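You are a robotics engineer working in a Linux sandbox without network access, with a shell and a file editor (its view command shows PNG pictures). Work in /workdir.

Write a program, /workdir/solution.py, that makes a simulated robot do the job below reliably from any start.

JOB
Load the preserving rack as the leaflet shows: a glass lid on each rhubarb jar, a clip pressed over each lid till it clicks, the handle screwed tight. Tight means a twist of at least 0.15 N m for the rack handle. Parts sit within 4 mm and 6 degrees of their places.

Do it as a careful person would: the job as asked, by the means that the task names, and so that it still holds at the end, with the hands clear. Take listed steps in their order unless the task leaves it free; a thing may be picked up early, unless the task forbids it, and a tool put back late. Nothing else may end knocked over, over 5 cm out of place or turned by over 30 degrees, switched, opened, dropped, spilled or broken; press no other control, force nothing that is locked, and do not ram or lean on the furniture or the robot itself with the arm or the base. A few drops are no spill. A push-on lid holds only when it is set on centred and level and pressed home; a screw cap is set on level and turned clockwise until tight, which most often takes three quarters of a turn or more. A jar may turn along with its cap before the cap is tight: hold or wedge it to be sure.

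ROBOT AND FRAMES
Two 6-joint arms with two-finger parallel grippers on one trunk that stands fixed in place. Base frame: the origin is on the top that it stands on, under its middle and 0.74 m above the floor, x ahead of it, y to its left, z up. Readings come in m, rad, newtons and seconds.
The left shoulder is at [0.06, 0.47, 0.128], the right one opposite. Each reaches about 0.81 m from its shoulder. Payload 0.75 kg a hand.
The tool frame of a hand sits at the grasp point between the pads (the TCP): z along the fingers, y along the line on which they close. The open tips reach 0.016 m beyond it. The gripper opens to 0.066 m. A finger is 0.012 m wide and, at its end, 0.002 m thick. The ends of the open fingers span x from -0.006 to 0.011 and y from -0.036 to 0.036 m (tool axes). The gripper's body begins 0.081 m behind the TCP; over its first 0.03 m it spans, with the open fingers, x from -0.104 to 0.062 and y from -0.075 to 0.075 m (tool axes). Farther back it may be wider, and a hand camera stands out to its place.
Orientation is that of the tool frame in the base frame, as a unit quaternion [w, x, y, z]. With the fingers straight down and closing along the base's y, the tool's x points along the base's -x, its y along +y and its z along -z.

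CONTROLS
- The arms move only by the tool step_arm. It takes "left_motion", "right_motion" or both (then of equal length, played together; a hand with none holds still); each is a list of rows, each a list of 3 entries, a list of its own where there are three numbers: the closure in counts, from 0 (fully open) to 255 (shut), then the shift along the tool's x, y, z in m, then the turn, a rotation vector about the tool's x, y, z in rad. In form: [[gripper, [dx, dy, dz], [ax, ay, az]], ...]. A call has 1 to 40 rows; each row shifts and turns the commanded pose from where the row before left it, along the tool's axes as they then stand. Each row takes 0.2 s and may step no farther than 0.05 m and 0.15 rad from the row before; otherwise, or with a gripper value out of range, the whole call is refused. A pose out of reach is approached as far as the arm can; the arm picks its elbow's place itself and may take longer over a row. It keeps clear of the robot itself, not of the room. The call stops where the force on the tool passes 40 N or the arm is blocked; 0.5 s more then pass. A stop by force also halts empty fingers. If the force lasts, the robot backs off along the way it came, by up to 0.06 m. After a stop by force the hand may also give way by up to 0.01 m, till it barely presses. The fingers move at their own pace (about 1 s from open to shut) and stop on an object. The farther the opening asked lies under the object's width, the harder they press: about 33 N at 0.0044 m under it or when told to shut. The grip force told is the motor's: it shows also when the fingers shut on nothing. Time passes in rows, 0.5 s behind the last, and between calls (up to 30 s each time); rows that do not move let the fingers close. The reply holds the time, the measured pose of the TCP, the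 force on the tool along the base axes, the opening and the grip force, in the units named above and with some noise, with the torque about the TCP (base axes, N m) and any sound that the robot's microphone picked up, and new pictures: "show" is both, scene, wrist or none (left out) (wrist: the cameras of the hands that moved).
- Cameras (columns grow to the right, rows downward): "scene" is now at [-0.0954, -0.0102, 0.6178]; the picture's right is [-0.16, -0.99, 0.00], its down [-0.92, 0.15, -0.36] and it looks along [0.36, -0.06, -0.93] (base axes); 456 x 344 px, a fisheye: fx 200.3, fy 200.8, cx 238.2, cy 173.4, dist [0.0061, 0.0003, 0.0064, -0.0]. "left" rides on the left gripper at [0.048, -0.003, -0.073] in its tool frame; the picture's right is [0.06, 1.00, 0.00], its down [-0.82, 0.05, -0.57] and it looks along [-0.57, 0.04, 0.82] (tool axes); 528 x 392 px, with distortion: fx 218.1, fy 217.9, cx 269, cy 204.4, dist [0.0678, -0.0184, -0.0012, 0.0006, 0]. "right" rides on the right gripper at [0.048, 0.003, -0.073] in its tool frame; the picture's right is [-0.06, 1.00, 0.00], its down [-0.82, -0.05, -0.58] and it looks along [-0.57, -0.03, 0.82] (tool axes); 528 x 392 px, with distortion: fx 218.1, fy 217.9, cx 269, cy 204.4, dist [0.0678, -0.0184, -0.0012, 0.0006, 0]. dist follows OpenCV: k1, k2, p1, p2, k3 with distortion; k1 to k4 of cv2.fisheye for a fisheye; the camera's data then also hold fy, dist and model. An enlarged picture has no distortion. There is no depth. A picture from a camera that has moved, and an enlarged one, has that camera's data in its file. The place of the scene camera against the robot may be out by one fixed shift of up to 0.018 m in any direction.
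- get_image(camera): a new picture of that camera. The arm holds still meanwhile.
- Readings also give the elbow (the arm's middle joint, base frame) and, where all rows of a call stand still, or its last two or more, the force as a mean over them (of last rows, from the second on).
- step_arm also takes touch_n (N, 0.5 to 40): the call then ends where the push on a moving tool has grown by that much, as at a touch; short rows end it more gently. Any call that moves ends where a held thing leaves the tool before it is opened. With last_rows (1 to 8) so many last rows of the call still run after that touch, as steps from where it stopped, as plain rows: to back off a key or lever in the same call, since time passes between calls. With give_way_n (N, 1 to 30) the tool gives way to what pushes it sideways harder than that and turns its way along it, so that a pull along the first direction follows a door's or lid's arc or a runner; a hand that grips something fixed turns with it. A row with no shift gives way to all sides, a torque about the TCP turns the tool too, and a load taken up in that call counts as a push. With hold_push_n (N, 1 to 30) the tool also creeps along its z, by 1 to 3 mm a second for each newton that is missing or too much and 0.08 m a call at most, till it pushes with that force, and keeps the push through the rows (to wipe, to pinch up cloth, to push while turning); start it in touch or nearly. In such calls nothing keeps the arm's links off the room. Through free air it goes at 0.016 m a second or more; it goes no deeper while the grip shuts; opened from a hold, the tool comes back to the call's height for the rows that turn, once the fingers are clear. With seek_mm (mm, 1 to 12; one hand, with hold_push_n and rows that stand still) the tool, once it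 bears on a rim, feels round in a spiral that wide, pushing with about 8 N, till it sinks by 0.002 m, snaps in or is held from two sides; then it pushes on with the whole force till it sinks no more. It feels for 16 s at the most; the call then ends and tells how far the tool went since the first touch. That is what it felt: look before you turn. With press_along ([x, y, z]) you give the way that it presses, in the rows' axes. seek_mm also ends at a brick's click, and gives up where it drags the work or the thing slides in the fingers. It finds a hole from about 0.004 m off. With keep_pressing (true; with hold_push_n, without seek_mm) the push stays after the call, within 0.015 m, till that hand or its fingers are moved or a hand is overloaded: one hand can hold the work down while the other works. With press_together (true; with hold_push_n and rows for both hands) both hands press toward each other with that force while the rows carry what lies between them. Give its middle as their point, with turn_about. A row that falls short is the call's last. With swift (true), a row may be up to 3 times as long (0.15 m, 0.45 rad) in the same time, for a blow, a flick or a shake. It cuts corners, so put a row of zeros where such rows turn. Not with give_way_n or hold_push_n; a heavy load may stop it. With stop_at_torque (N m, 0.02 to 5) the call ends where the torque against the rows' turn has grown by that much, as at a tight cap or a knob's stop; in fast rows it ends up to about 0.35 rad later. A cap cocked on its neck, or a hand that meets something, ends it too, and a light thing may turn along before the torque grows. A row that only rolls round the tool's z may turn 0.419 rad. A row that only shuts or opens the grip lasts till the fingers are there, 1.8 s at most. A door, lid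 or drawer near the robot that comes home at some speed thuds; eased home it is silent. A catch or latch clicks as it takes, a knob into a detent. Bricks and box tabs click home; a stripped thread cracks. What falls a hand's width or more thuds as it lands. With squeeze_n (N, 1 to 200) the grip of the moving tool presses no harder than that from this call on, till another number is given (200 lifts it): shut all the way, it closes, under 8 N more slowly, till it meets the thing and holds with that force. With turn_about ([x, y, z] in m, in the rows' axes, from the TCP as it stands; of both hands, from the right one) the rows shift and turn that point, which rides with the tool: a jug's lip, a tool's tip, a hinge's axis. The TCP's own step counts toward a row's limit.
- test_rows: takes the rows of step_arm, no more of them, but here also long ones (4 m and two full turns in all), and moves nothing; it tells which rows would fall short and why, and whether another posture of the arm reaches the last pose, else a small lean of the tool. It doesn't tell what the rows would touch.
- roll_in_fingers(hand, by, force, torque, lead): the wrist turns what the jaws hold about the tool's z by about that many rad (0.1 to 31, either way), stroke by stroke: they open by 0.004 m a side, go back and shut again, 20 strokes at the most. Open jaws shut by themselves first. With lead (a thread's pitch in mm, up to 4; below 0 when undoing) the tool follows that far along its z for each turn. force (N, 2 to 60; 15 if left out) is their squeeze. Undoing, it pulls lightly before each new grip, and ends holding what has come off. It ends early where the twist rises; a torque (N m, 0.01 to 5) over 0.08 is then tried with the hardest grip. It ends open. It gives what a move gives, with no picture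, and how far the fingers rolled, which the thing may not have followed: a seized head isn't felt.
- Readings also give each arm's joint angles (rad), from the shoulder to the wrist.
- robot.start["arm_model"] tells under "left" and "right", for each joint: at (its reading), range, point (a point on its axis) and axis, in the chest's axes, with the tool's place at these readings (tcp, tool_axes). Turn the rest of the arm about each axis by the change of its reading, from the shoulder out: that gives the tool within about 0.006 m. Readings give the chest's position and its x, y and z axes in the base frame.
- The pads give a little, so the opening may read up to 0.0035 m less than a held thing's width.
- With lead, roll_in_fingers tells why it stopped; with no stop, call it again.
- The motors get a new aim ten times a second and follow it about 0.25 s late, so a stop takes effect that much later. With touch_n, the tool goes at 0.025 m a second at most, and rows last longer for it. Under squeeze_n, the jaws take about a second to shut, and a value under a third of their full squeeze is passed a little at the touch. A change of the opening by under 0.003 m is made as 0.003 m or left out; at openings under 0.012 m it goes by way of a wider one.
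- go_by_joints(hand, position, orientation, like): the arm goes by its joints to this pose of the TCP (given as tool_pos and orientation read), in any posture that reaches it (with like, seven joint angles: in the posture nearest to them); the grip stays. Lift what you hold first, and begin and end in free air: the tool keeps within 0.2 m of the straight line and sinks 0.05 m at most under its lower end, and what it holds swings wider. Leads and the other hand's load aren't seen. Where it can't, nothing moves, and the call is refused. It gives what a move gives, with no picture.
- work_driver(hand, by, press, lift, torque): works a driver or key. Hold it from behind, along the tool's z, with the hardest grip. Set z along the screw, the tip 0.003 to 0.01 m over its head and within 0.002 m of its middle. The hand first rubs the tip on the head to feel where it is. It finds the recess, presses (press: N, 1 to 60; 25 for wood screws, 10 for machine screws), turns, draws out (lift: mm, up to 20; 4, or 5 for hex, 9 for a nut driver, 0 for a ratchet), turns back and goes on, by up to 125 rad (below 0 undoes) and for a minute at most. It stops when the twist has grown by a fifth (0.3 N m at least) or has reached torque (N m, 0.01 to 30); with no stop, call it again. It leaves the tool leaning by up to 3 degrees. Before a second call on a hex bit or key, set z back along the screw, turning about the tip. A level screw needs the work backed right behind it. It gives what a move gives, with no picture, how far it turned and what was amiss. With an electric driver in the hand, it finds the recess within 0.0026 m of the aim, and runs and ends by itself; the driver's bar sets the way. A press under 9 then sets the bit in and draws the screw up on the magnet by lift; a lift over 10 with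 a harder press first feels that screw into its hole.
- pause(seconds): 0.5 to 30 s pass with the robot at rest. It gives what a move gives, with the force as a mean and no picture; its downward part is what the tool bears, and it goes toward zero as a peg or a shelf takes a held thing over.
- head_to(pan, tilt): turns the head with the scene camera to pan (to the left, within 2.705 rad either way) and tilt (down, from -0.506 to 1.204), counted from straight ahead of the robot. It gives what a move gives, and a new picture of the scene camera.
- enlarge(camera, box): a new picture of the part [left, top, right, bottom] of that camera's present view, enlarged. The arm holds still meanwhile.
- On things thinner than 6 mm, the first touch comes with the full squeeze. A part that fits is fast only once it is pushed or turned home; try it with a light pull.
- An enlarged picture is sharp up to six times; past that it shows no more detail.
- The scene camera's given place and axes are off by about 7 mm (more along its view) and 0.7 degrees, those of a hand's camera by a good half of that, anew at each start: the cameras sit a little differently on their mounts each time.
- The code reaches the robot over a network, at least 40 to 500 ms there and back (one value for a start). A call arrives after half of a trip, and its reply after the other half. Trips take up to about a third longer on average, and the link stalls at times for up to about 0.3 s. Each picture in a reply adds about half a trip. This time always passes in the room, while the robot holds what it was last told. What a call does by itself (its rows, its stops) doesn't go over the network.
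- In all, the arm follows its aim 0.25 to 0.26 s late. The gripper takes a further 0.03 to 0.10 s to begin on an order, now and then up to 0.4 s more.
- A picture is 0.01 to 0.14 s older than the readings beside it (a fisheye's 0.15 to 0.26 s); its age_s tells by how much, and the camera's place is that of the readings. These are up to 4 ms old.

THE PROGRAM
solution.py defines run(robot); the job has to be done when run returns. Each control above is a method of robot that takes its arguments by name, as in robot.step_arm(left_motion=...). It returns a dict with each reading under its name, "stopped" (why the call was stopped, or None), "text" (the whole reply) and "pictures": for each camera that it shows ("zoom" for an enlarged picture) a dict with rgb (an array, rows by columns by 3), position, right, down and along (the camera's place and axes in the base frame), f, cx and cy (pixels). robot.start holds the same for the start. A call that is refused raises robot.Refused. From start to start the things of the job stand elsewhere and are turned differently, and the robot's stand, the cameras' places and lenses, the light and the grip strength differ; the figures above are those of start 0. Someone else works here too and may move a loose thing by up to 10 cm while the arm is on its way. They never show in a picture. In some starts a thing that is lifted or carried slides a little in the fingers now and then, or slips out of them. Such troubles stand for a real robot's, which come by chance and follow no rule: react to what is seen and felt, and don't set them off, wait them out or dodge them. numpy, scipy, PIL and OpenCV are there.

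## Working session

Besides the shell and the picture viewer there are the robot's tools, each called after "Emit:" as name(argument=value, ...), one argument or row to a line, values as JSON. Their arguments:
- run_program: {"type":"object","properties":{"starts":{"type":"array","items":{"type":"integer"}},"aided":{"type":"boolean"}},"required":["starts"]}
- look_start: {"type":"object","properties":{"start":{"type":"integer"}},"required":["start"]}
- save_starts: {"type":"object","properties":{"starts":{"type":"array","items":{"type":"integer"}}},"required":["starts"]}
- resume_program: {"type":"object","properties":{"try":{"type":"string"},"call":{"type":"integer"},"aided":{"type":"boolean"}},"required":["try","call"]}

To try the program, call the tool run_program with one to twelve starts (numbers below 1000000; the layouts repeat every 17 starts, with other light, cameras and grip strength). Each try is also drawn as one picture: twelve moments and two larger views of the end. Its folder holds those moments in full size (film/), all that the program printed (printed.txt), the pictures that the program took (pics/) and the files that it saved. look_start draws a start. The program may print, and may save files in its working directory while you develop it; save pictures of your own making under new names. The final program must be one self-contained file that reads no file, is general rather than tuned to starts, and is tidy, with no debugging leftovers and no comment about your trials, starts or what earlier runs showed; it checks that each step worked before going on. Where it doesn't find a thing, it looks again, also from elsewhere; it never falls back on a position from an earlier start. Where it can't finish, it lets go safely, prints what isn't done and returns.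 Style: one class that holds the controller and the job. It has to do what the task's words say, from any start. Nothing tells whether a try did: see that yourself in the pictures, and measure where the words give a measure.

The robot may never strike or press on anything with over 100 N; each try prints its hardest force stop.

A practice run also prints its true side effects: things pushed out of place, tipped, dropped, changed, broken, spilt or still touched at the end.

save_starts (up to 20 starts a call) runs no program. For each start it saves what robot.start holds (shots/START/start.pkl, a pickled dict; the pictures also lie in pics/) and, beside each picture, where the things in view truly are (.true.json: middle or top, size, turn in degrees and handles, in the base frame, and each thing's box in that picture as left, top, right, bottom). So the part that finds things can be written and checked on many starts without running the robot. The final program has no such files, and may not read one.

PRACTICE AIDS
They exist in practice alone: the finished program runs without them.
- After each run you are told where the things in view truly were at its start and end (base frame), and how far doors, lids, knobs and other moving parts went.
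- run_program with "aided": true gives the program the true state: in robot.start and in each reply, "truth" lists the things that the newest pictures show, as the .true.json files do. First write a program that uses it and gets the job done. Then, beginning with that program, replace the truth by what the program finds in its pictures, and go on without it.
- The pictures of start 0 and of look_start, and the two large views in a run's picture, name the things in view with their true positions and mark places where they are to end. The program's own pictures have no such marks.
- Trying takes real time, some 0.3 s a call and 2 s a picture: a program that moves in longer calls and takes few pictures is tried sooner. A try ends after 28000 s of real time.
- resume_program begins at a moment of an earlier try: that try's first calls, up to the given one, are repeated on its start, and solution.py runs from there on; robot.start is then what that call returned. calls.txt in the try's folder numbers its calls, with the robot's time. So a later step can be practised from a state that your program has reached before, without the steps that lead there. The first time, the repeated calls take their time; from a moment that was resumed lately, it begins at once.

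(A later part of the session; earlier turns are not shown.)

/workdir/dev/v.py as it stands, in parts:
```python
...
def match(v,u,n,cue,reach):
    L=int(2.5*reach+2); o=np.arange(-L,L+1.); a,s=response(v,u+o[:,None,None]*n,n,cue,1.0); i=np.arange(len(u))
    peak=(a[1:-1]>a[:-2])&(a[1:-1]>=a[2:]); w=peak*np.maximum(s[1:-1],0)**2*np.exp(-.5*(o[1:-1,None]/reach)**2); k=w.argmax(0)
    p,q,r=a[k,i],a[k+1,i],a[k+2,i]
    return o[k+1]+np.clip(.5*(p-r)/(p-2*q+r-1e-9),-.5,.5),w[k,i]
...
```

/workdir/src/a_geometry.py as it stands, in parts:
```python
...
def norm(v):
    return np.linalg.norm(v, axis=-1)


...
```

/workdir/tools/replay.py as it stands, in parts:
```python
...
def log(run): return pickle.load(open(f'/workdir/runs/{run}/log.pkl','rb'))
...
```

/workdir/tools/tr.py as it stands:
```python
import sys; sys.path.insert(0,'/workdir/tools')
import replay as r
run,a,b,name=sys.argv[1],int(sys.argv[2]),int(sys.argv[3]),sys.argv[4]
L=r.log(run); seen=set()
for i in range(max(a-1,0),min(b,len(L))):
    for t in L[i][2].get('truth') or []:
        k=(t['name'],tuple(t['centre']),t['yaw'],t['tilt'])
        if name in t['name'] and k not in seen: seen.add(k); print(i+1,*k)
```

Emit:
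run_program(
  starts=[66,62,60,68,72,59,64,63,73,53,58,50],
  aided=true,
)

```text
start 66: the simulator could not run this start; take another

start 62: the simulator could not run this start; take another

start 60: the program ran to its end; ended at 1083 s after 767 calls; force stops 0; side effects: none; picture: runs/025_start60/film.png
truly, at the start (base frame, m): preserving rack middle [0.329, 0.122, 0.014], turned 47.0 degrees; rhubarb jar middle [0.165, -0.109, 0.047], turned 50.0 degrees; glass lid middle [0.586, 0.14, 0.018], turned 44.0 degrees; rhubarb jar middle [0.254, -0.06, 0.047], turned 18.0 degrees; glass lid middle [0.645, 0.212, 0.018], turned 44.0 degrees; rhubarb jar middle [0.216, -0.215, 0.047], turned 63.0 degrees; glass lid middle [0.52, 0.209, 0.018], turned 44.0 degrees; rhubarb jar middle [0.309, -0.156, 0.047], turned 30.0 degrees; glass lid middle [0.579, 0.28, 0.018], turned 44.0 degrees; spring clip middle [0.74, 0.261, 0.029], turned 48.0 degrees; spring clip middle [0.697, 0.306, 0.029], turned 39.0 degrees; spring clip middle [0.654, 0.351, 0.029], turned 46.0 degrees; spring clip middle [0.611, 0.395, 0.029], turned 41.0 degrees; rack handle middle [0.059, -0.135, 0.08], turned 38.0 degrees; preserving rack leaflet middle [0.216, 0.298, 0.136], turned 58.0 degrees; lid board middle [0.599, 0.271, 0.005], turned 44.0 degrees
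truly, at the end (base frame, m): preserving rack middle [0.329, 0.122, 0.014], turned 47.0 degrees; rhubarb jar middle [0.394, 0.124, 0.045], turned 87.0 degrees; glass lid middle [0.328, 0.187, 0.085], turned 24.0 degrees; rhubarb jar middle [0.328, 0.186, 0.045], turned 36.0 degrees; glass lid middle [0.395, 0.124, 0.085], turned 22.0 degrees; rhubarb jar middle [0.332, 0.059, 0.045], turned 77.0 degrees; glass lid middle [0.266, 0.121, 0.085], turned 15.0 degrees; rhubarb jar middle [0.266, 0.121, 0.045], turned 46.0 degrees; glass lid middle [0.332, 0.06, 0.085], turned 3.0 degrees; spring clip middle [0.394, 0.124, 0.088], turned 45.0 degrees; spring clip middle [0.328, 0.186, 0.088], turned 46.0 degrees; spring clip middle [0.332, 0.059, 0.088], turned 45.0 degrees; spring clip middle [0.266, 0.121, 0.088], turned 46.0 degrees; rack handle middle [0.329, 0.122, 0.086], turned 98.0 degrees; preserving rack leaflet middle [0.212, 0.292, 0.133], turned 54.0 degrees; jar board middle [0.193, -0.145, 0.025], turned 38.0 degrees
At 759 s: the handle slipped out of the fingers.
The rack is loaded and its handle is tight.

start 68: the program ran to its end; ended at 1333 s after 923 calls; force stops 0; side effects: none; picture: runs/025_start68/film.png
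truly, at the start (base frame, m): preserving rack middle [0.358, 0.12, 0.014], turned 35.0 degrees; rhubarb jar middle [0.184, -0.119, 0.047], turned 54.0 degrees; glass lid middle [0.621, 0.126, 0.018], turned 46.0 degrees; rhubarb jar middle [0.269, -0.064, 0.047], turned 22.0 degrees; glass lid middle [0.677, 0.2, 0.018], turned 46.0 degrees; rhubarb jar middle [0.242, -0.222, 0.047], turned 67.0 degrees; glass lid middle [0.552, 0.191, 0.018], turned 46.0 degrees; rhubarb jar middle [0.331, -0.156, 0.047], turned 34.0 degrees; glass lid middle [0.608, 0.265, 0.018], turned 46.0 degrees; spring clip middle [0.77, 0.254, 0.029], turned 50.0 degrees; spring clip middle [0.725, 0.296, 0.029], turned 41.0 degrees; spring clip middle [0.68, 0.339, 0.029], turned 48.0 degrees; spring clip middle [0.635, 0.382, 0.029], turned 43.0 degrees; rack handle middle [0.08, -0.152, 0.08], turned 42.0 degrees; preserving rack leaflet middle [0.141, 0.256, 0.133], turned 47.0 degrees; lid board middle [0.628, 0.257, 0.005], turned 46.0 degrees
truly, at the end (base frame, m): preserving rack middle [0.359, 0.119, 0.014], turned 36.0 degrees; rhubarb jar middle [0.423, 0.109, 0.045], turned 86.0 degrees; glass lid middle [0.371, 0.181, 0.085], turned 38.0 degrees; rhubarb jar middle [0.37, 0.181, 0.045], turned 52.0 degrees; glass lid middle [0.423, 0.109, 0.085], turned 17.0 degrees; rhubarb jar middle [0.348, 0.056, 0.045], turned 86.0 degrees; glass lid middle [0.297, 0.128, 0.085], turned 17.0 degrees; rhubarb jar middle [0.297, 0.129, 0.045], turned 54.0 degrees; glass lid middle [0.348, 0.056, 0.085], turned 16.0 degrees; spring clip middle [0.423, 0.109, 0.088], turned 36.0 degrees; spring clip middle [0.37, 0.181, 0.088], turned 38.0 degrees; spring clip middle [0.348, 0.056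, 0.088], turned 36.0 degrees; spring clip middle [0.297, 0.129, 0.088], turned 35.0 degrees; rack handle middle [0.359, 0.119, 0.086], turned 80.0 degrees; preserving rack leaflet middle [0.139, 0.26, 0.133], turned 46.0 degrees; jar board middle [0.214, -0.153, 0.025], turned 42.0 degrees
The rack is loaded and its handle is tight.

start 72: the program ran to its end; ended at 1138 s after 836 calls; force stops 1, the hardest at 43 N; side effects: none; picture: runs/025_start72/film.png
truly, at the start (base frame, m): preserving rack middle [0.379, 0.111, 0.014], turned 29.0 degrees; rhubarb jar middle [0.159, -0.11, 0.047], turned 57.0 degrees; glass lid middle [0.594, 0.152, 0.018], turned 39.0 degrees; rhubarb jar middle [0.24, -0.049, 0.047], turned 25.0 degrees; glass lid middle [0.658, 0.218, 0.018], turned 39.0 degrees; rhubarb jar middle [0.223, -0.209, 0.047], turned 70.0 degrees; glass lid middle [0.533, 0.226, 0.018], turned 39.0 degrees; rhubarb jar middle [0.308, -0.138, 0.047], turned 37.0 degrees; glass lid middle [0.598, 0.292, 0.018], turned 39.0 degrees; spring clip middle [0.757, 0.26, 0.029], turned 43.0 degrees; spring clip middle [0.718, 0.308, 0.029], turned 34.0 degrees; spring clip middle [0.678, 0.356, 0.029], turned 41.0 degrees; spring clip middle [0.639, 0.404, 0.029], turned 36.0 degrees; rack handle middle [0.057, -0.148, 0.08], turned 45.0 degrees; preserving rack leaflet middle [0.183, 0.263, 0.133], turned 43.0 degrees; lid board middle [0.617, 0.281, 0.005], turned 39.0 degrees
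truly, at the end (base frame, m): preserving rack middle [0.378, 0.112, 0.014], turned 28.0 degrees; rhubarb jar middle [0.44, 0.093, 0.045], turned 89.0 degrees; glass lid middle [0.398, 0.172, 0.085], turned 25.0 degrees; rhubarb jar middle [0.398, 0.173, 0.045], turned 51.0 degrees; glass lid middle [0.441, 0.094, 0.085], turned 18.0 degrees; rhubarb jar middle [0.361, 0.051, 0.045], turned 97.0 degrees; glass lid middle [0.319, 0.131, 0.085], turned 8.0 degrees; rhubarb jar middle [0.319, 0.131, 0.045], turned 60.0 degrees; glass lid middle [0.361, 0.05, 0.085], turned 2.0 degrees; spring clip middle [0.44, 0.093, 0.088], turned 28.0 degrees; spring clip middle [0.398, 0.173, 0.088], turned 26.0 degrees; spring clip middle [0.319, 0.131, 0.088], turned 28.0 degrees; spring clip middle [0.361, 0.051, 0.088], turned 28.0 degrees; rack handle middle [0.378, 0.112, 0.086], turned 77.0 degrees; preserving rack leaflet middle [0.183, 0.277, 0.133], turned 43.0 degrees; jar board middle [0.191, -0.141, 0.025], turned 45.0 degrees
At 243 s: stopped in row 3 (left hand): the force on the tool passed its limit at 43 N (the readings are from after the stop); the commanded pose is now the measured one.
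The rack is loaded and its handle is tight.

start 59: the simulator could not run this start; take another

start 64: the program ran to its end; ended at 975 s after 697 calls; force stops 0; side effects: none; picture: runs/025_start64/film.png
truly, at the start (base frame, m): preserving rack middle [0.345, 0.104, 0.014], turned 36.0 degrees; rhubarb jar middle [0.158, -0.107, 0.047], turned 60.0 degrees; glass lid middle [0.582, 0.166, 0.018], turned 45.0 degrees; rhubarb jar middle [0.236, -0.042, 0.047], turned 28.0 degrees; glass lid middle [0.64, 0.238, 0.018], turned 45.0 degrees; rhubarb jar middle [0.227, -0.202, 0.047], turned 73.0 degrees; glass lid middle [0.515, 0.233, 0.018], turned 45.0 degrees; rhubarb jar middle [0.308, -0.126, 0.047], turned 40.0 degrees; glass lid middle [0.572, 0.305, 0.018], turned 45.0 degrees; spring clip middle [0.734, 0.29, 0.029], turned 49.0 degrees; spring clip middle [0.69, 0.334, 0.029], turned 40.0 degrees; spring clip middle [0.646, 0.377, 0.029], turned 47.0 degrees; spring clip middle [0.602, 0.421, 0.029], turned 42.0 degrees; rack handle middle [0.058, -0.151, 0.08], turned 48.0 degrees; preserving rack leaflet middle [0.136, 0.247, 0.133], turned 39.0 degrees; lid board middle [0.592, 0.297, 0.005], turned 45.0 degrees
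truly, at the end (base frame, m): preserving rack middle [0.344, 0.104, 0.014], turned 35.0 degrees; rhubarb jar middle [0.408, 0.094, 0.045], turned 92.0 degrees; glass lid middle [0.357, 0.167, 0.085], turned 22.0 degrees; rhubarb jar middle [0.356, 0.167, 0.045], turned 55.0 degrees; glass lid middle [0.409, 0.093, 0.085], turned 13.0 degrees; rhubarb jar middle [0.333, 0.041, 0.045], turned 94.0 degrees; glass lid middle [0.281, 0.114, 0.085], turned 16.0 degrees; rhubarb jar middle [0.282, 0.115, 0.045], turned 61.0 degrees; glass lid middle [0.333, 0.04, 0.085], turned 6.0 degrees; spring clip middle [0.408, 0.094, 0.088], turned 35.0 degrees; spring clip middle [0.356, 0.167, 0.088], turned 34.0 degrees; spring clip middle [0.282, 0.115, 0.088], turned 35.0 degrees; spring clip middle [0.333, 0.041, 0.088], turned 36.0 degrees; rack handle middle [0.344, 0.104, 0.086], turned 90.0 degrees; preserving rack leaflet middle [0.137, 0.244, 0.133], turned 49.0 degrees; jar board middle [0.191, -0.137, 0.025], turned 48.0 degrees
truly, parts that move: citrus press lever turns from 80 (shut) to 0 (open) degrees: 80 at the start, 80 to 80 on the way, 80 at the end
The rack is loaded and its handle is tight.

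start 63: the program ran to its end; ended at 1066 s after 778 calls; force stops 0; side effects: none; picture: runs/025_start63/film.png
truly, at the start (base frame, m): preserving rack middle [0.36, 0.105, 0.014], turned 48.0 degrees; rhubarb jar middle [0.172, -0.12, 0.047], turned 55.0 degrees; glass lid middle [0.609, 0.127, 0.018], turned 47.0 degrees; rhubarb jar middle [0.256, -0.064, 0.047], turned 23.0 degrees; glass lid middle [0.665, 0.201, 0.018], turned 47.0 degrees; rhubarb jar middle [0.232, -0.222, 0.047], turned 68.0 degrees; glass lid middle [0.54, 0.192, 0.018], turned 47.0 degrees; rhubarb jar middle [0.32, -0.155, 0.047], turned 35.0 degrees; glass lid middle [0.595, 0.266, 0.018], turned 47.0 degrees; spring clip middle [0.757, 0.255, 0.029], turned 51.0 degrees; spring clip middle [0.712, 0.298, 0.029], turned 42.0 degrees; spring clip middle [0.667, 0.34, 0.029], turned 49.0 degrees; spring clip middle [0.622, 0.383, 0.029], turned 44.0 degrees; rack handle middle [0.068, -0.155, 0.08], turned 43.0 degrees; jar board middle [0.203, -0.153, 0.025], turned 43.0 degrees; preserving rack leaflet middle [0.191, 0.243, 0.133], turned 42.0 degrees
truly, at the end (base frame, m): preserving rack middle [0.358, 0.105, 0.014], turned 47.0 degrees; rhubarb jar middle [0.423, 0.108, 0.045], turned 85.0 degrees; glass lid middle [0.357, 0.17, 0.085], turned 31.0 degrees; rhubarb jar middle [0.357, 0.17, 0.045], turned 34.0 degrees; glass lid middle [0.422, 0.109, 0.085], turned 15.0 degrees; rhubarb jar middle [0.361, 0.043, 0.045], turned 94.0 degrees; glass lid middle [0.296, 0.104, 0.085], turned 15.0 degrees; rhubarb jar middle [0.295, 0.104, 0.045], turned 39.0 degrees; glass lid middle [0.362, 0.043, 0.085], turned 15.0 degrees; spring clip middle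 [0.423, 0.108, 0.088], turned 47.0 degrees; spring clip middle [0.357, 0.17, 0.088], turned 45.0 degrees; spring clip middle [0.361, 0.043, 0.088], turned 48.0 degrees; spring clip middle [0.295, 0.104, 0.088], turned 47.0 degrees; rack handle middle [0.358, 0.105, 0.086], turned 94.0 degrees; preserving rack leaflet middle [0.185, 0.241, 0.133], turned 45.0 degrees; jar board middle [0.203, -0.153, 0.025], turned 43.0 degrees
At 181 s: the jar is not where it was.
The rack is loaded and its handle is tight.

start 73: the program ran to its end; ended at 1061 s after 752 calls; force stops 0; side effects: none; picture: runs/025_start73/film.png
truly, at the start (base frame, m): preserving rack middle [0.338, 0.11, 0.014], turned 37.0 degrees; rhubarb jar middle [0.159, -0.11, 0.047], turned 57.0 degrees; glass lid middle [0.612, 0.134, 0.018], turned 47.0 degrees; rhubarb jar middle [0.24, -0.049, 0.047], turned 25.0 degrees; glass lid middle [0.668, 0.208, 0.018], turned 47.0 degrees; rhubarb jar middle [0.223, -0.209, 0.047], turned 70.0 degrees; glass lid middle [0.543, 0.199, 0.018], turned 47.0 degrees; rhubarb jar middle [0.308, -0.138, 0.047], turned 37.0 degrees; glass lid middle [0.598, 0.273, 0.018], turned 47.0 degrees; spring clip middle [0.76, 0.263, 0.029], turned 51.0 degrees; spring clip middle [0.714, 0.306, 0.029], turned 42.0 degrees; spring clip middle [0.669, 0.348, 0.029], turned 49.0 degrees; spring clip middle [0.623, 0.39, 0.029], turned 44.0 degrees; rack handle middle [0.057, -0.148, 0.08], turned 45.0 degrees; preserving rack leaflet middle [0.274, 0.355, 0.133], turned 47.0 degrees; jar board middle [0.191, -0.141, 0.025], turned 45.0 degrees
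truly, at the end (base frame, m): preserving rack middle [0.338, 0.11, 0.014], turned 37.0 degrees; rhubarb jar middle [0.402, 0.101, 0.045], turned 87.0 degrees; glass lid middle [0.347, 0.172, 0.085], turned 40.0 degrees; rhubarb jar middle [0.347, 0.172, 0.045], turned 57.0 degrees; glass lid middle [0.402, 0.102, 0.085], turned 16.0 degrees; rhubarb jar middle [0.33, 0.047, 0.045], turned 90.0 degrees; glass lid middle [0.275, 0.118, 0.085], turned 17.0 degrees; rhubarb jar middle [0.275, 0.118, 0.045], turned 65.0 degrees; glass lid middle [0.33, 0.048, 0.085], turned 10.0 degrees; spring clip middle [0.402, 0.101, 0.088], turned 37.0 degrees; spring clip middle [0.347, 0.172, 0.088], turned 39.0 degrees; spring clip middle [0.33, 0.047, 0.088], turned 38.0 degrees; spring clip middle [0.275, 0.118, 0.088], turned 38.0 degrees; rack handle middle [0.338, 0.11, 0.086], turned 88.0 degrees; preserving rack leaflet middle [0.282, 0.358, 0.133], turned 51.0 degrees; jar board middle [0.191, -0.141, 0.025], turned 45.0 degrees
The rack is loaded and its handle is tight.

start 53: the simulator could not run this start; take another

start 58: the program ran to its end; ended at 1176 s after 755 calls; force stops 0; side effects: none; picture: runs/025_start58/film.png
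truly, at the start (base frame, m): preserving rack middle [0.321, 0.105, 0.014], turned 45.0 degrees; rhubarb jar middle [0.171, -0.116, 0.047], turned 56.0 degrees; glass lid middle [0.604, 0.164, 0.018], turned 44.0 degrees; rhubarb jar middle [0.253, -0.056, 0.047], turned 24.0 degrees; glass lid middle [0.662, 0.235, 0.018], turned 44.0 degrees; rhubarb jar middle [0.234, -0.215, 0.047], turned 69.0 degrees; glass lid middle [0.537, 0.232, 0.018], turned 44.0 degrees; rhubarb jar middle [0.319, -0.145, 0.047], turned 36.0 degrees; glass lid middle [0.596, 0.303, 0.018], turned 44.0 degrees; spring clip middle [0.757, 0.286, 0.029], turned 48.0 degrees; spring clip middle [0.713, 0.33, 0.029], turned 39.0 degrees; spring clip middle [0.67, 0.375, 0.029], turned 46.0 degrees; spring clip middle [0.627, 0.419, 0.029], turned 41.0 degrees; rack handle middle [0.068, -0.154, 0.08], turned 44.0 degrees; preserving rack leaflet middle [0.184, 0.303, 0.133], turned 35.0 degrees; lid board middle [0.615, 0.295, 0.005], turned 44.0 degrees
truly, at the end (base frame, m): preserving rack middle [0.321, 0.104, 0.014], turned 45.0 degrees; rhubarb jar middle [0.384, 0.103, 0.045], turned 91.0 degrees; glass lid middle [0.323, 0.169, 0.085], turned 22.0 degrees; rhubarb jar middle [0.322, 0.169, 0.045], turned 40.0 degrees; glass lid middle [0.383, 0.102, 0.085], turned 15.0 degrees; rhubarb jar middle [0.32, 0.04, 0.045], turned 86.0 degrees; glass lid middle [0.259, 0.104, 0.085], turned 3.0 degrees; rhubarb jar middle [0.258, 0.104, 0.045], turned 56.0 degrees; glass lid middle [0.319, 0.039, 0.085], turned 5.0 degrees; spring clip middle [0.384, 0.103, 0.088], turned 46.0 degrees; spring clip middle [0.322, 0.169, 0.088], turned 44.0 degrees; spring clip middle [0.32, 0.04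, 0.088], turned 46.0 degrees; spring clip middle [0.258, 0.104, 0.088], turned 45.0 degrees; rack handle middle [0.321, 0.104, 0.086], turned 94.0 degrees; preserving rack leaflet middle [0.19, 0.299, 0.133], turned 37.0 degrees; jar board middle [0.202, -0.148, 0.025], turned 44.0 degrees
The rack is loaded and its handle is tight.

start 50: the program ran to its end; ended at 1130 s after 757 calls; force stops 0; side effects: none; picture: runs/025_start50/film.png
truly, at the start (base frame, m): preserving rack middle [0.35, 0.124, 0.014], turned 64.0 degrees; rhubarb jar middle [0.157, -0.108, 0.047], turned 53.0 degrees; glass lid middle [0.585, 0.155, 0.018], turned 44.0 degrees; rhubarb jar middle [0.243, -0.054, 0.047], turned 21.0 degrees; glass lid middle [0.644, 0.225, 0.018], turned 44.0 degrees; rhubarb jar middle [0.214, -0.211, 0.047], turned 66.0 degrees; glass lid middle [0.519, 0.223, 0.018], turned 44.0 degrees; rhubarb jar middle [0.303, -0.147, 0.047], turned 33.0 degrees; glass lid middle [0.579, 0.294, 0.018], turned 44.0 degrees; spring clip middle [0.74, 0.275, 0.029], turned 48.0 degrees; spring clip middle [0.697, 0.32, 0.029], turned 39.0 degrees; spring clip middle [0.654, 0.365, 0.029], turned 46.0 degrees; spring clip middle [0.611, 0.409, 0.029], turned 41.0 degrees; rack handle middle [0.052, -0.139, 0.08], turned 41.0 degrees; preserving rack leaflet middle [0.158, 0.266, 0.133], turned 44.0 degrees; lid board middle [0.598, 0.285, 0.005], turned 44.0 degrees
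truly, at the end (base frame, m): preserving rack middle [0.344, 0.123, 0.014], turned 60.0 degrees; rhubarb jar middle [0.328, 0.185, 0.045], turned 76.0 degrees; glass lid middle [0.361, 0.063, 0.085], turned 19.0 degrees; rhubarb jar middle [0.406, 0.14, 0.045], turned 45.0 degrees; glass lid middle [0.407, 0.141, 0.085], turned 19.0 degrees; rhubarb jar middle [0.283, 0.107, 0.045], turned 93.0 degrees; glass lid middle [0.283, 0.107, 0.085], turned 10.0 degrees; rhubarb jar middle [0.361, 0.063, 0.045], turned 68.0 degrees; glass lid middle [0.328, 0.185, 0.085], turned 8.0 degrees; spring clip middle [0.406, 0.14, 0.088], turned 58.0 degrees; spring clip middle [0.328, 0.185, 0.088], turned 59.0 degrees; spring clip middle [0.361, 0.063, 0.088], turned 59.0 degrees; spring clip middle [0.283, 0.107, 0.088], turned 58.0 degrees; rack handle middle [0.344, 0.123, 0.086], turned 113.0 degrees; preserving rack leaflet middle [0.154, 0.262, 0.133], turned 43.0 degrees; jar board middle [0.187, -0.142, 0.025], turned 41.0 degrees
truly, parts that move: citrus press lever turns from 80 (shut) to 0 (open) degrees: 80 at the start, 80 to 80 on the way, 80 at the end
At 227 s: the jar is not where it was.
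The rack is loaded and its handle is tight.
```

```bash
cd /workdir; ls runs | grep 025; cat tools/sum.sh; tools/sum.sh 025 | cut -c1-260; for r in runs/025*; do echo $r $(grep -E " grip clip" $r/notes.txt | awk '{printf "%s ",$5}') "| lowered" $(grep " lowered" $r/notes.txt | awk '{printf "%s ",$3}'); done
```

```text
025_start50
025_start58
025_start60
025_start63
025_start64
025_start68
025_start72
025_start73
#!/bin/sh
# sum.sh 024 : troubles of a batch
for d in /workdir/runs/$1_*; do echo "== $(basename $d) $(grep DONE $d/notes.txt | tail -1)"; grep -E "TROUBLE|heard: (thud|pop|crack)" $d/notes.txt | cut -c1-${2:-150} | head -${3:-6}; done
== 025_start50 732 DONE screwing the handle tight t 1069
128 TROUBLE the jar is not where it was ['load', 'take', 'pick', 'reach_for', 'locate']
== 025_start58 730 DONE screwing the handle tight t 1114
== 025_start60 743 DONE screwing the handle tight t 1025
537 TROUBLE the handle slipped out of the fingers ['load', 'put', 'hover', 'travel', 'glide', 'glide', 'play']
== 025_start63 752 DONE screwing the handle tight t 1006
110 TROUBLE the jar is not where it was ['load', 'take', 'bring_near', 'pick', 'reach_for', 'locate']
== 025_start64 673 DONE screwing the handle tight t 918
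== 025_start68 897 DONE screwing the handle tight t 1270
== 025_start72 811 DONE screwing the handle tight t 1081
152 TROUBLE stopped in row 3 (left hand): the force on the tool passed its limit at 43 N (the readings are from after the stop); the commanded pose is
== 025_start73 727 DONE screwing the handle tight t 1002
runs/025_start50 0.0 13.0 0.0 30.0 0.0 43.0 1.0 | lowered -4.1 0.2 2.7 -1.1 -0.2 -1.3 1.5 0.3 3.8 3.9 1.9 0.9 -0.4 0.0 -0.2 0.5 3.2 4.5 4.6 4.3 2.7 -0.9 -3.5
runs/025_start58 3.0 18.0 1.0 38.0 0.0 50.0 0.0 | lowered -7.2 0.3 0.3 6.5 1.3 5.9 0.5 -0.3 0.4 0.9 1.1 0.9 1.4 0.2 1.9 0.8 2.6 -1.0 1.4 -0.9 -1.4
runs/025_start60 0.0 15.0 0.0 33.0 0.0 46.0 0.0 | lowered -2.5 1.7 0.8 -1.5 1.6 -1.1 0.1 1.4 0.1 0.6 -1.7 -0.1 -1.0 -1.8 -1.9 0.5 5.3 -0.3 0.9 -0.8 -4.4
runs/025_start63 3.0 18.0 1.0 38.0 1.0 53.0 0.0 | lowered -0.6 0.4 0.8 0.6 6.8 0.3 -0.4 -0.7 2.6 -2.6 -1.6 0.6 -1.2 -1.4 -2.2 1.5 -0.9 0.8 2.3 -0.9 -2.9
runs/025_start64 0.0 11.0 28.0 1.0 44.0 0.0 | lowered -4.1 1.4 1.2 3.1 1.2 2.9 0.9 1.3 0.7 -0.0 2.0 -0.7 4.8 1.4 0.4 1.5 -1.2 0.6 3.8 -0.6 -4.7
runs/025_start68 8.0 3.0 22.0 4.0 40.0 2.0 55.0 1.0 | lowered 2.3 -0.0 0.3 -4.1 0.2 -3.9 -1.3 -1.4 -1.5 0.5 -0.1 0.0 -1.7 -0.5 -0.6 1.4 -2.2 0.1 0.3 -0.9 -0.9 0.7 4.5 4.3 3.8 4.1 4.5 -1.0 -3.4
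runs/025_start72 7.0 0.0 23.0 1.0 41.0 0.0 52.0 1.0 | lowered 0.2 1.2 0.4 0.9 18.8 0.2 1.0 0.4 1.7 -0.8 1.9 -2.0 1.5 -0.0 3.7 0.4 0.8 1.6 -4.4 0.3 1.9 -1.2 -1.9
runs/025_start73 3.0 18.0 1.0 37.0 0.0 53.0 0.0 | lowered 8.4 1.2 0.3 0.6 0.2 1.1 0.4 -0.4 -0.9 0.6 -3.7 -0.5 0.1 -1.5 0.0 1.9 -0.3 -2.1 1.3 0.8 -0.6 -1.8
```

```bash
cd /workdir; cp -r src dev/src_025; sed -i "s/t\['yaw'\],t\['tilt'\])/t.get('yaw'),t.get('tilt'))/" tools/tr.py; awk '$1>=134 && $1<=156' runs/025_start72/notes.txt | cut -c1-165; python3 tools/tr.py 025_start72 140 156 jar | tail -14;  python3 tools/tr.py 025_start72 140 156 "preserving rack"
```

```text
134 locate jar shift [ -0.6 -13.1  -0.9] turn [ 0.1 -0.2 -1.5] q 0.42 skew [-2.2  1.9 -0. ]
135   glide l [ 14.5  -6.4 -43.1] err [0.1 1.1 1.6] trim [-1.5 -1.1 -9.1  2.8  7.4 -3.7] F [  5.7 -16.2  -1.2]
136 locate jar shift [-1.2 -0.4  0.5] turn [ 0.1 -0.2 -0.4] q 0.45 skew [-2.4  2.  -0. ]
137   glide l [ -0.   -2.4 -12.5] err [1.4 0.5 1.7] trim [-1.5 -1.5 -8.2  5.4 13.2 -1.7] F [ 1.1 -3.6  5.3]
138   glide l [-1.4 -0.5 -0.1] err [-1.4 -0.1 -2.3] trim [ -0.5 -12.3   5.2   3.6  -6.8  -2.6] F [-5.4 18.7 -3.5]
139   glide l [1.4 0.1 0.1] err [-0.4 -0.2  0.1] trim [  0.3 -11.5   4.1   2.3  -7.7  -1.6] F [-4.5 16.3 -2. ]
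140   glide l [  0.4   0.2 -26.1] err [ 1.5 -0.3  4. ] trim [ 0.6 -4.1  2.9  2.8 -1.1 -4.2] F [ 1.1 -3.6  4.7]
141   glide l [-1.5  0.3 -4. ] err [ 0.8 -0.4  0.4] trim [ 1.4 -7.5 -0.1  1.8  2.5  4.8] F [  6.9 -22.5   0.9]
142 grip jar 0.0549 6.0
143   glide l [ 0.  0. 16.] err [-0.8  0.2 -3.5] trim [  1.6 -16.1   4.8   0.2  -5.1   6.3] F [-0.3  0.7 -9.1]
144 held jar shift [-0.  -0.1 -0.2] turn [-0.1 -0.3  0. ] q 0.48 skew [-2.5  1.9 -0. ]
145   glide l [-104.7  183.    27.3] err [-0.   0.4 -4.4] trim [  0.9 -16.7  -3.3  -0.7   3.5  -1.9] F [  6.5 -10.3  -6. ]
146 held jar shift [ 0.8 -0.4 -0.3] turn [ 0.4  2.9 -0.1] q 0.15 skew [-2.5  1.9 -0. ]
146 locate rack shift [ 1.3 -1.2 -0.5] turn [-0.5 -0.2 -0.2] q 0.44 skew [-2.5  1.9 -0. ]
146 locate rack shift [ 1.3 -1.2 -0.5] turn [-0.5 -0.2 -0.2] q 0.44 skew [-2.5  1.9 -0. ]
147   glide l [ 1.4  0.1 -2.1] err [-0.2  0.   0.8] trim [  1.2 -11.9  -8.   -1.8   9.4  -0.1] F [  8.  -12.2  -2.8]
148 held jar shift [ 0.  -0.3  0.8] turn [ 0.   2.1 -0. ] q 0.11 skew [-2.4  2.3 -0. ]
148 locate rack shift [-0.2 -0.3  0.1] turn [-0.3 -0.   0. ] q 0.44 skew [-2.4  2.3 -0. ]
148 locate rack shift [-0.2 -0.3  0.1] turn [-0.3 -0.   0. ] q 0.44 skew [-2.4  2.3 -0. ]
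149   glide l [  0.1  -0.2 -11.7] err [ 0.8 -0.4  9.8] trim [ 0.6  9.9  4.6  4.6 -7.8 -1.3] F [-0.1 -0.6 20. ]
150   glide l [-1.7  0.6 -9.8] err [ 2.4 -2.2  8.7] trim [ 1.5 25.  11.6 15.1 -8.8 -6.3] F [-3.3 -2.1 29.5]
151   glide l [-3.7  2.8 -8.7] err [ 2.8 -3.3  8.2] trim [  8.4  36.6  22.4  17.  -13.8  -6.1] F [-5.1 -2.8 37.5]
152 STOPPED stopped in row 3 (left hand): the force on the tool passed its limit at 43 N (the readings are from after the stop); the commanded pose is now the measur
152 TROUBLE stopped in row 3 (left hand): the force on the tool passed its limit at 43 N (the readings are from after the stop); the commanded pose is now the measur
153   glide l [ 0.  0. 15.] err [ -3.3   4.6 -13.6] trim [  8.4  36.6  22.4  17.  -13.8  -6.1] F [-2.4  3.1 -7.2]
155   glide l [ 154.4 -135.8  -14.2] err [-1.7  3.2 -1.7] trim [ -2.3   6.5 -20.4  -2.5  14.2   0.2] F [-5.4 18.3 -2.5]
156 held jar shift [-0.9  0.3  1.6] turn [0.  0.8 0. ] q 0.10 skew [-2.3  2.4 -0. ]
140 rhubarb jar (0.398, 0.173, 0.045) 57.0 0
140 rhubarb jar (0.223, -0.209, 0.047) 70.0 0
140 rhubarb jar (0.238, -0.061, 0.047) 47.0 0
140 jar board (0.191, -0.141, 0.025) 45.0 0
143 rhubarb jar (0.238, -0.061, 0.059) 47.0 1
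145 rhubarb jar (0.329, 0.114, 0.072) 53.0 34
147 rhubarb jar (0.33, 0.113, 0.071) 53.0 35
149 rhubarb jar (0.33, 0.112, 0.069) 54.0 34
150 rhubarb jar (0.329, 0.111, 0.069) 54.0 34
151 rhubarb jar (0.329, 0.111, 0.068) 54.0 35
152 rhubarb jar (0.328, 0.112, 0.068) 53.0 36
153 rhubarb jar (0.329, 0.118, 0.069) 54.0 35
154 rhubarb jar (0.326, 0.122, 0.071) 54.0 33
155 rhubarb jar (0.248, -0.064, 0.054) 35.0 32
140 preserving rack (0.379, 0.111, 0.014) 29.0 0
```

```bash
cd /workdir; awk '$1>=524 && $1<=590' runs/025_start60/notes.txt | grep -v "glide r" | cut -c1-165 | head -60; python3 tools/tr.py 025_start60 530 580 handle
```

```text
524 locate rack shift [-0.1  0.6  0.2] turn [-0.6 -0.3  0.1] q 0.50 skew [ 3.3 -2.8  0. ]
524 locate rack shift [-0.1  0.6  0.2] turn [-0.6 -0.3  0.1] q 0.50 skew [ 3.3 -2.8  0. ]
524 locate clip shift [-1.3 -0.1 -0.3] turn [-0.6  0.7 -1.8] q 0.51 skew [ 3.4 -2.4  0. ]
524 inspect clip [-1.3 -0.1 -0.3] [-1.3 -0.1 -0.3] [ 0.9 -2.4] 0.51 true [0.394, 0.124] foot 0.068 yaw 45.0 tilt 0
525 DONE clip 4 t 741
526   glide l [ 228.1 -328.3   48. ] err [-0.1 -0.8  1.2] trim [ 0.9 -1.3  2.6  1.  -3.2  1.3] F [-0.7 18.5 -7.4]
527 locate handle shift [ 3.1 -8.8  4. ] turn [-0.1  0.  -0.1] q 0.41 skew [ 3.4 -2.4  0. ]
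528   glide l [ 20.9   3.7 -35.3] err [-0.2  1.1 -3.6] trim [-0.1 -6.9  2.2 -1.3 -5.   0.1] F [ 0.3 -4.7  5.1]
529 locate handle shift [-1.  -0.6  0.2] turn [ 0.1 -0.  -0.1] q 0.40 skew [ 3.5 -2.4  0. ]
530   glide l [ 0.8 -2.1 -8.5] err [0.1 1.2 0.3] trim [-0.9 -1.8  0.5 -3.7 -1.6  0.2] F [  0.8 -24.2   4.3]
531   glide l [-0.1 -1.2 -0. ] err [-0.1 -1.6 -0.5] trim [ 0.5  0.9 -6.3  0.5  4.2 -3.7] F [  1.3 -23.    3.9]
532   glide l [0.1 1.6 0. ] err [-0.7 -0.1  0.5] trim [-0.   0.8 -3.9  2.7 -1.3 -2.6] F [-1.1  1.5 -5.9]
533   glide l [  0.7   0.1 -29. ] err [ 0.8 -0.1 -1.1] trim [ 0.7 -5.1  3.2  0.7 -4.   0.1] F [  0.1 -22.4   2.9]
534 grip handle 0.0306 20.0
535   glide l [ 0.  0. 52.] err [ 0.4 -0.2 -1.5] trim [ -1.    1.4 -12.2   4.2   9.8  -7.1] F [-0.6 22.2 -8.5]
536 held handle shift [-0.  -0.2  0.2] turn [-0.3  0.7  0.1] q 0.46 skew [ 3.5 -2.5  0. ]
537 STOPPED stopped in row 5 (left hand): the held thing left the tool; the commanded pose is now the measured one
537 TROUBLE the handle slipped out of the fingers ['load', 'put', 'hover', 'travel', 'glide', 'glide', 'play']
539   glide l [-15.5  -0.5  42.3] err [-0.6  0.3 14.6] trim [-0.7 20.   6.1  0.6  2.2  4.2] F [ 0.1 -0.9 -6.4]
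541   glide l [  1.3  -0.1 -19.3] err [ 0.1 -0.2 -0.1] trim [ 0.6 -0.3 -3.9 -0.7  2.4 -2.7] F [ 0.3 -1.7  5.9]
544   glide l [260.8 547.   22.9] err [0.5 0.1 0.5] trim [ 1.2 -3.6  2.2 -1.9 -2.6  2.8] F [-7.5 -0.6 -6. ]
555   found handle 0.46 [  65.8 -115.7    7.7]
555 survey 0.49 [341.  135.2 -14.9] {'jar': 0, 'lid': 0, 'clip': 0, 'handle': 0}
556   glide l [ 223.8 -230.5  -69.8] err [0.7 0.3 0. ] trim [-0.3 -3.9  1.9 -0.4 -1.6 -0.9] F [-6.4  8.3 -4.8]
557 locate rack shift [-8.2 -4.1 14.1] turn [ 0.2 -0.1  3.5] q 0.53 skew [ 3.5 -2.5  0. ]
557 locate rack shift [-8.2 -4.1 14.1] turn [ 0.2 -0.1  3.5] q 0.53 skew [ 3.5 -2.5  0. ]
558 lens 0.62 [-2.6  0.7 -4.7]
559   glide l [-2.5 -9.1 28.2] err [0.6 1.5 0.9] trim [-4.9 -2.3  2.5  2.8 -1.5 -1.6] F [ 1.2 -0.6 -6.2]
560 locate rack shift [ 0.   0.6 -0. ] turn [ 0.1  0.  -0.2] q 0.51 skew [ 3.4 -2.5  0. ]
560 locate rack shift [ 0.   0.6 -0. ] turn [ 0.1  0.  -0.2] q 0.51 skew [ 3.4 -2.5  0. ]
560 error [-8.2 -4.  14.1]
561   glide l [-0.9 -1.2 -0.9] err [-1.1 -1.1  0.2] trim [-1.5  1.  -1.1  1.  -2.  -1.9] F [ 8.6 -9.5  2.6]
562 locate rack shift [0.2 0.1 0. ] turn [-0.  0. -0.] q 0.50 skew [ 3.3 -2.6  0. ]
562 locate rack shift [0.2 0.1 0. ] turn [-0.  0. -0.] q 0.50 skew [ 3.3 -2.6  0. ]
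562 locate handle shift [-2.9  6.5 -7.3] turn [-0.4 -1.2  0.1] q 0.11 skew [ 3.3 -2.6  0. ]
562 inspect handle [-2.9  6.5 -7.3] [-4.9  8.9 -2. ] [1.2 0. ] 0.11 true [0.058, -0.135] foot 0.009 yaw 42.0 tilt 0
563   glide l [ 256.2 -259.6   11.5] err [ 0.1 -1.  -0.4] trim [  3.8   4.3 -13.4  -6.9   9.3   4.8] F [ 0.1 20.6 -8.1]
564 locate handle shift [ 8.9 -4.4  4.6] turn [-0.1 -0.   0.4] q 0.44 skew [ 3.3 -2.6  0. ]
565   glide l [ 16.5   9.6 -33.1] err [-0.4  0.6 -2.7] trim [-0.2 -4.5 -5.   2.1 -1.1  0.5] F [-0.2 -5.6  4.3]
566 locate handle shift [-0.7 -0.6 -0.3] turn [ 0.   0.1 -0.1] q 0.42 skew [ 3.3 -2.6  0. ]
567   glide l [ 0.9 -1.2 -9.9] err [-0.1 -0.8 -0.7] trim [ 1.9 -1.7 -3.6 -2.1  0.5  0.7] F [  1.4 -23.8   4.7]
568   glide l [  0.1   0.8 -28. ] err [ 0.4 -0.6  1.3] trim [ 2.5 -2.3  1.5 -0.9 -2.6  1.4] F [  1.4 -22.5   2.8]
569   glide l [-0.4  0.6 -1.3] err [-0.2  0.9 -0.3] trim [ 1.4 -2.5  1.3 -2.1 -3.6  0.4] F [  1.  -22.9   3.2]
570 grip handle 0.0301 20.0
571   glide l [ 0.  0. 52.] err [-0.1  0.2 -0.8] trim [-1.   0.4 -8.1  2.5  4.   1.5] F [ 0.1 21.7 -8.9]
572 held handle shift [ 0.1 -0.1 -0.1] turn [ 0.1  0.4 -0. ] q 0.46 skew [ 3.4 -2.6  0. ]
573   glide l [-30.6 368.1  61.1] err [ 0.2  1.4 -1.8] trim [-3.4 -5.7 -1.4  0.4 -2.6 -1.6] F [ 0.4 -1.2 -7.6]
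574 held handle shift [-0.5  0.5  0. ] turn [ 0.1 -0.1 -0. ] q 0.34 skew [ 3.4 -2.6  0. ]
574 locate rack shift [-2.  -0.1 -1.3] turn [-0.2  0.5 -0.1] q 0.53 skew [ 3.4 -2.6  0. ]
574 locate rack shift [-2.  -0.1 -1.3] turn [-0.2  0.5 -0.1] q 0.53 skew [ 3.4 -2.6  0. ]
575   glide l [ -1.4  -2.5 -49.7] err [-1.  -1.4  2.2] trim [ 2.9  4.2 -2.5  0.3 -2.7  3.2] F [0.3 0.  4.2]
576   glide l [ 0.6  1.5 -2.2] err [ 0.2  1.7 -3.5] trim [ -0.5   1.4 -10.4  -1.    6.9   2.2] F [-0.5 -2.2  3.9]
577   glide l [-0.  -1.9  3.5] err [ 0.9 -0.3  0.8] trim [-2.1 -0.7 -5.2  4.6  4.4 -1. ] F [-3.4  5.5 -6.6]
578   glide l [-0.6  0.5 -0.2] err [-0.2  0.2  0.4] trim [-0.1  0.4 -5.4 -1.4  3.9  0.7] F [-3.4  5.7 -5.6]
579   glide l [ 0.1 -0.6 -0. ] err [ 0.5 -0.9  0.9] trim [-0.5 -0.5 -1.3  4.7  1.1  2.5] F [-4.3  6.  -7.3]
580   glide l [-0.3  1.1 -0. ] err [ 0.2 -0.2  0.1] trim [ 1.7 -0.6 -0.9  0.6  1.5  3.8] F [-3.4  4.8 -5.3]
581   glide l [-0.3 -0.3 -2. ] err [-1.   0.4 -1.9] trim [ 0.2 -0.6 -6.2  1.8  2.4  0.2] F [ 4.3 -3.8  2.7]
582 held handle shift [ 0.6  0.1 -0.1] turn [ 0.1  0.3 -0. ] q 0.32 skew [ 3.7 -2.7  0. ]
582 locate rack shift [0.6 0.  0.2] turn [-0.3  0.   0.3] q 0.54 skew [ 3.7 -2.7  0. ]
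582 locate rack shift [0.6 0.  0.2] turn [-0.3  0.   0.3] q 0.54 skew [ 3.7 -2.7  0. ]
530 rack handle (0.059, -0.135, 0.08) 38.0 0
535 rack handle (0.058, -0.136, 0.13) 38.0 0
537 rack handle (0.058, -0.135, 0.08) 42.0 0
571 rack handle (0.059, -0.136, 0.131) 43.0 1
573 rack handle (0.333, 0.123, 0.194) 92.0 0
574 rack handle (0.333, 0.123, 0.195) 92.0 0
575 rack handle (0.328, 0.122, 0.147) 91.0 1
576 rack handle (0.331, 0.124, 0.141) 91.0 0
577 rack handle (0.33, 0.122, 0.145) 91.0 1
578 rack handle (0.33, 0.123, 0.145) 91.0 0
579 rack handle (0.329, 0.122, 0.146) 92.0 0
580 rack handle (0.33, 0.122, 0.147) 91.0 0
```

```bash
cd /workdir; cat > tools/slides.py <<'E'
import sys,glob,re; sys.path.insert(0,'/workdir/tools')
import replay as r, numpy as np
from scipy.spatial.transform import Rotation
np.set_printoptions(precision=0,suppress=True)
N={'jar':'rhubarb jar','lid':'glass lid','clip':'spring clip','handle':'rack handle','leaflet':'preserving rack leaflet'}
for f in sorted(glob.glob('/workdir/runs/%s*/notes.txt'%sys.argv[1])):
    run=f.split('/')[3]; L=r.log(run)
    for l in open(f):
        m=re.match(r'(\d+) grip (\w+)',l)
        if not m: continue
        c,name=int(m[1]),N[m[2]]; h='left' if 'left_motion' in L[c-1][1] else 'right'; last=None
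        for i in range(c-1,len(L)):
            e=L[i]
            if e[0]!='step_arm' or h+'_motion' not in e[1]: continue
            if e[1][h+'_motion'][-1][0]!=255 or 'hold_push_n' in e[1]: break
            p=np.array(e[2][h+'_tool_pos']); w,x,y,z=e[2][h+'_orientation']; R=Rotation.from_quat([x,y,z,w]).as_matrix()
            T=[t for t in e[2].get('truth') or [] if t['name']==name]
            if not T: continue
            t=min(T,key=lambda t:np.linalg.norm(t['centre']-p)); rel=R.T@(t['centre']-p)*1e3; tilt=t.get('tilt',0)
            lim=14 if m[2]=='leaflet' else 6
            if last is not None and (np.linalg.norm(rel-last[0])>lim or abs(tilt-last[1])>5): print(run,i+1,m[2],'rows',len(e[1][h+'_motion']),'rel',last[0],'->',rel,'tilt',last[1],'->',tilt,(e[2]['stopped'] or '')[:40])
            last=rel,tilt
            if e[2]['stopped']: break
E
python3 tools/slides.py 02 | cut -c1-150 | tail -60
```

```text
023_start39 269 lid rows 27 rel [ 1. -2. 11.] -> [-1. -8. 11.] tilt 0 -> 0 
023_start39 403 clip rows 33 rel [ 1. -1. 24.] -> [ -0. -10.  23.] tilt 0 -> 1 
023_start39 574 clip rows 19 rel [14. 13.  9.] -> [23. 14. 11.] tilt 1 -> 2 
023_start39 634 handle rows 31 rel [ 15. -12.  47.] -> [ 21. -10.  50.] tilt 0 -> 0 
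023_start39 684 handle rows 36 rel [ 7.  9. 51.] -> [-5. 12. 51.] tilt 1 -> 0 
023_start39 688 handle rows 36 rel [ 6.  9. 52.] -> [-5. 12. 52.] tilt 0 -> 0 
023_start39 692 handle rows 36 rel [ 7.  9. 52.] -> [-5. 12. 52.] tilt 0 -> 0 
023_start39 696 handle rows 36 rel [ 7.  9. 52.] -> [-6. 12. 52.] tilt 0 -> 0 
023_start39 700 handle rows 36 rel [ 6.  8. 53.] -> [-13.   6.  53.] tilt 0 -> 0 stopped in row 31 (left hand): the torqu
023_start40 13 leaflet rows 35 rel [-14. -16. 126.] -> [  5. -19. 125.] tilt 1 -> 7 
024_start43 277 lid rows 27 rel [-1. -3. 15.] -> [-7. -5. 17.] tilt 0 -> 0 
024_start43 367 clip rows 33 rel [-2. -0. 26.] -> [-7. -6. 27.] tilt 0 -> 1 
024_start43 464 clip rows 17 rel [ 8. -2. 29.] -> [  3. -11.  25.] tilt 0 -> 1 
024_start43 548 clip rows 19 rel [16. -4. 22.] -> [22. -5. 25.] tilt 2 -> 2 
024_start44 13 leaflet rows 33 rel [-42. -25. 120.] -> [-10. -29. 128.] tilt 3 -> 9 
024_start44 90 jar rows 27 rel [17.  7. 21.] -> [13.  6. 27.] tilt 1 -> 0 
024_start44 352 clip rows 35 rel [ 3. -0. 25.] -> [ 8.  5. 25.] tilt 0 -> 0 
024_start44 536 clip rows 19 rel [15.  5. 23.] -> [ 8.  8. 23.] tilt 1 -> 4 
024_start44 625 handle rows 33 rel [43.  5. 46.] -> [38.  4. 49.] tilt 1 -> 1 
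024_start44 820 leaflet rows 33 rel [-20. -30. 122.] -> [-45. -26. 117.] tilt 3 -> 2 
024_start45 588 clip rows 4 rel [ 6.  9. 21.] -> [20.  1. 28.] tilt 1 -> 0 stopped in row 4 (left hand): the held t
024_start46 340 clip rows 33 rel [-0.  0. 24.] -> [ 0. -7. 23.] tilt 1 -> 1 
024_start46 522 clip rows 19 rel [15.  5. 13.] -> [22.  6. 14.] tilt 1 -> 2 
024_start54 13 leaflet rows 33 rel [-33. -19. 124.] -> [-62.  -5. 119.] tilt 1 -> 5 
024_start54 337 clip rows 33 rel [ 3.  0. 25.] -> [-2. -3. 27.] tilt 0 -> 3 
024_start54 515 clip rows 21 rel [ 25. -10.  21.] -> [ 29. -16.  18.] tilt 1 -> 2 
024_start54 774 leaflet rows 33 rel [-53.  -5. 125.] -> [-23. -23. 128.] tilt 2 -> 1 
024_start55 13 leaflet rows 28 rel [-37. -36. 115.] -> [-19. -32. 122.] tilt 4 -> 6 
024_start55 380 clip rows 17 rel [ 8.  2. 25.] -> [11.  7. 28.] tilt 1 -> 1 
024_start55 521 clip rows 19 rel [15.  9. 18.] -> [ 9. 14. 20.] tilt 1 -> 2 
024_start55 587 handle rows 33 rel [38.  6. 47.] -> [33.  2. 48.] tilt 0 -> 0 
024_start55 775 leaflet rows 28 rel [-25. -32. 115.] -> [-39. -37. 110.] tilt 2 -> 3 
024_start56 12 leaflet rows 5 rel [-31.  -9. 123.] -> [-36. -28. 144.] tilt 3 -> 6 
024_start56 278 lid rows 23 rel [ 1. -4. 14.] -> [ -1. -10.  13.] tilt 0 -> 0 
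024_start56 301 lid rows 27 rel [ 2. -2. 11.] -> [-1. -8. 13.] tilt 0 -> 3 
024_start56 423 clip rows 33 rel [-0. -1. 24.] -> [ -1. -11.  23.] tilt 1 -> 1 
024_start56 539 clip rows 17 rel [10.  7. 15.] -> [16. -1. 21.] tilt 1 -> 1 
024_start56 566 clip rows 17 rel [ 4. -4. 24.] -> [-0. -9. 29.] tilt 0 -> 2 
024_start56 612 clip rows 19 rel [13. 13. 10.] -> [21. 15. 11.] tilt 0 -> 3 
025_start50 85 jar rows 27 rel [ 2.  2. 22.] -> [ 3.  3. 28.] tilt 0 -> 1 
025_start58 557 handle rows 29 rel [24.  1. 45.] -> [26.  2. 50.] tilt 0 -> 1 
025_start60 13 leaflet rows 33 rel [-10.  -5. 111.] -> [-28. -13. 114.] tilt 2 -> 2 
025_start60 94 jar rows 25 rel [-7. -6. 26.] -> [-1. -5. 22.] tilt 0 -> 0 
025_start60 335 clip rows 33 rel [-1. -0. 27.] -> [-6. -6. 29.] tilt 0 -> 0 
025_start60 426 clip rows 17 rel [13. -2. 26.] -> [ 8. -7. 23.] tilt 0 -> 1 
025_start60 537 handle rows 29 rel [ 7. -5. 57.] -> [ -5. -43. 108.] tilt 0 -> 0 stopped in row 5 (left hand): the held t
025_start60 573 handle rows 29 rel [ 6. -4. 58.] -> [11. -6. 52.] tilt 1 -> 0 
025_start60 753 leaflet rows 34 rel [-17. -11. 112.] -> [ -1.  -6. 116.] tilt 2 -> 2 
025_start72 13 leaflet rows 29 rel [-21. -31. 109.] -> [  3. -31. 113.] tilt 3 -> 6 
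025_start72 145 jar rows 19 rel [11.  6. 23.] -> [-9.  2. 35.] tilt 1 -> 34 
025_start72 586 clip rows 19 rel [16.  8. 21.] -> [10. 12. 22.] tilt 0 -> 3 
025_start72 647 handle rows 33 rel [36.  5. 45.] -> [29.  1. 46.] tilt 1 -> 0 
025_start72 821 leaflet rows 30 rel [ 30. -29. 110.] -> [ 12. -34. 108.] tilt 1 -> 1 
025_start73 13 leaflet rows 33 rel [ 11.  -9. 116.] -> [  4. -38. 117.] tilt 2 -> 4 
025_start73 212 lid rows 23 rel [ 2. -4. 11.] -> [ -1. -10.  11.] tilt 0 -> 0 
025_start73 245 lid rows 27 rel [ 1. -2. 12.] -> [-2. -9. 12.] tilt 0 -> 0 
025_start73 360 clip rows 33 rel [ 0. -1. 24.] -> [ -0. -11.  26.] tilt 1 -> 2 
025_start73 454 clip rows 17 rel [11.  4. 15.] -> [16. -1. 21.] tilt 0 -> 1 
025_start73 509 clip rows 19 rel [15. 10.  8.] -> [21. 14.  9.] tilt 0 -> 2 
025_start73 737 leaflet rows 35 rel [-11. -36. 114.] -> [ -4.  -7. 117.] tilt 1 -> 1 
```

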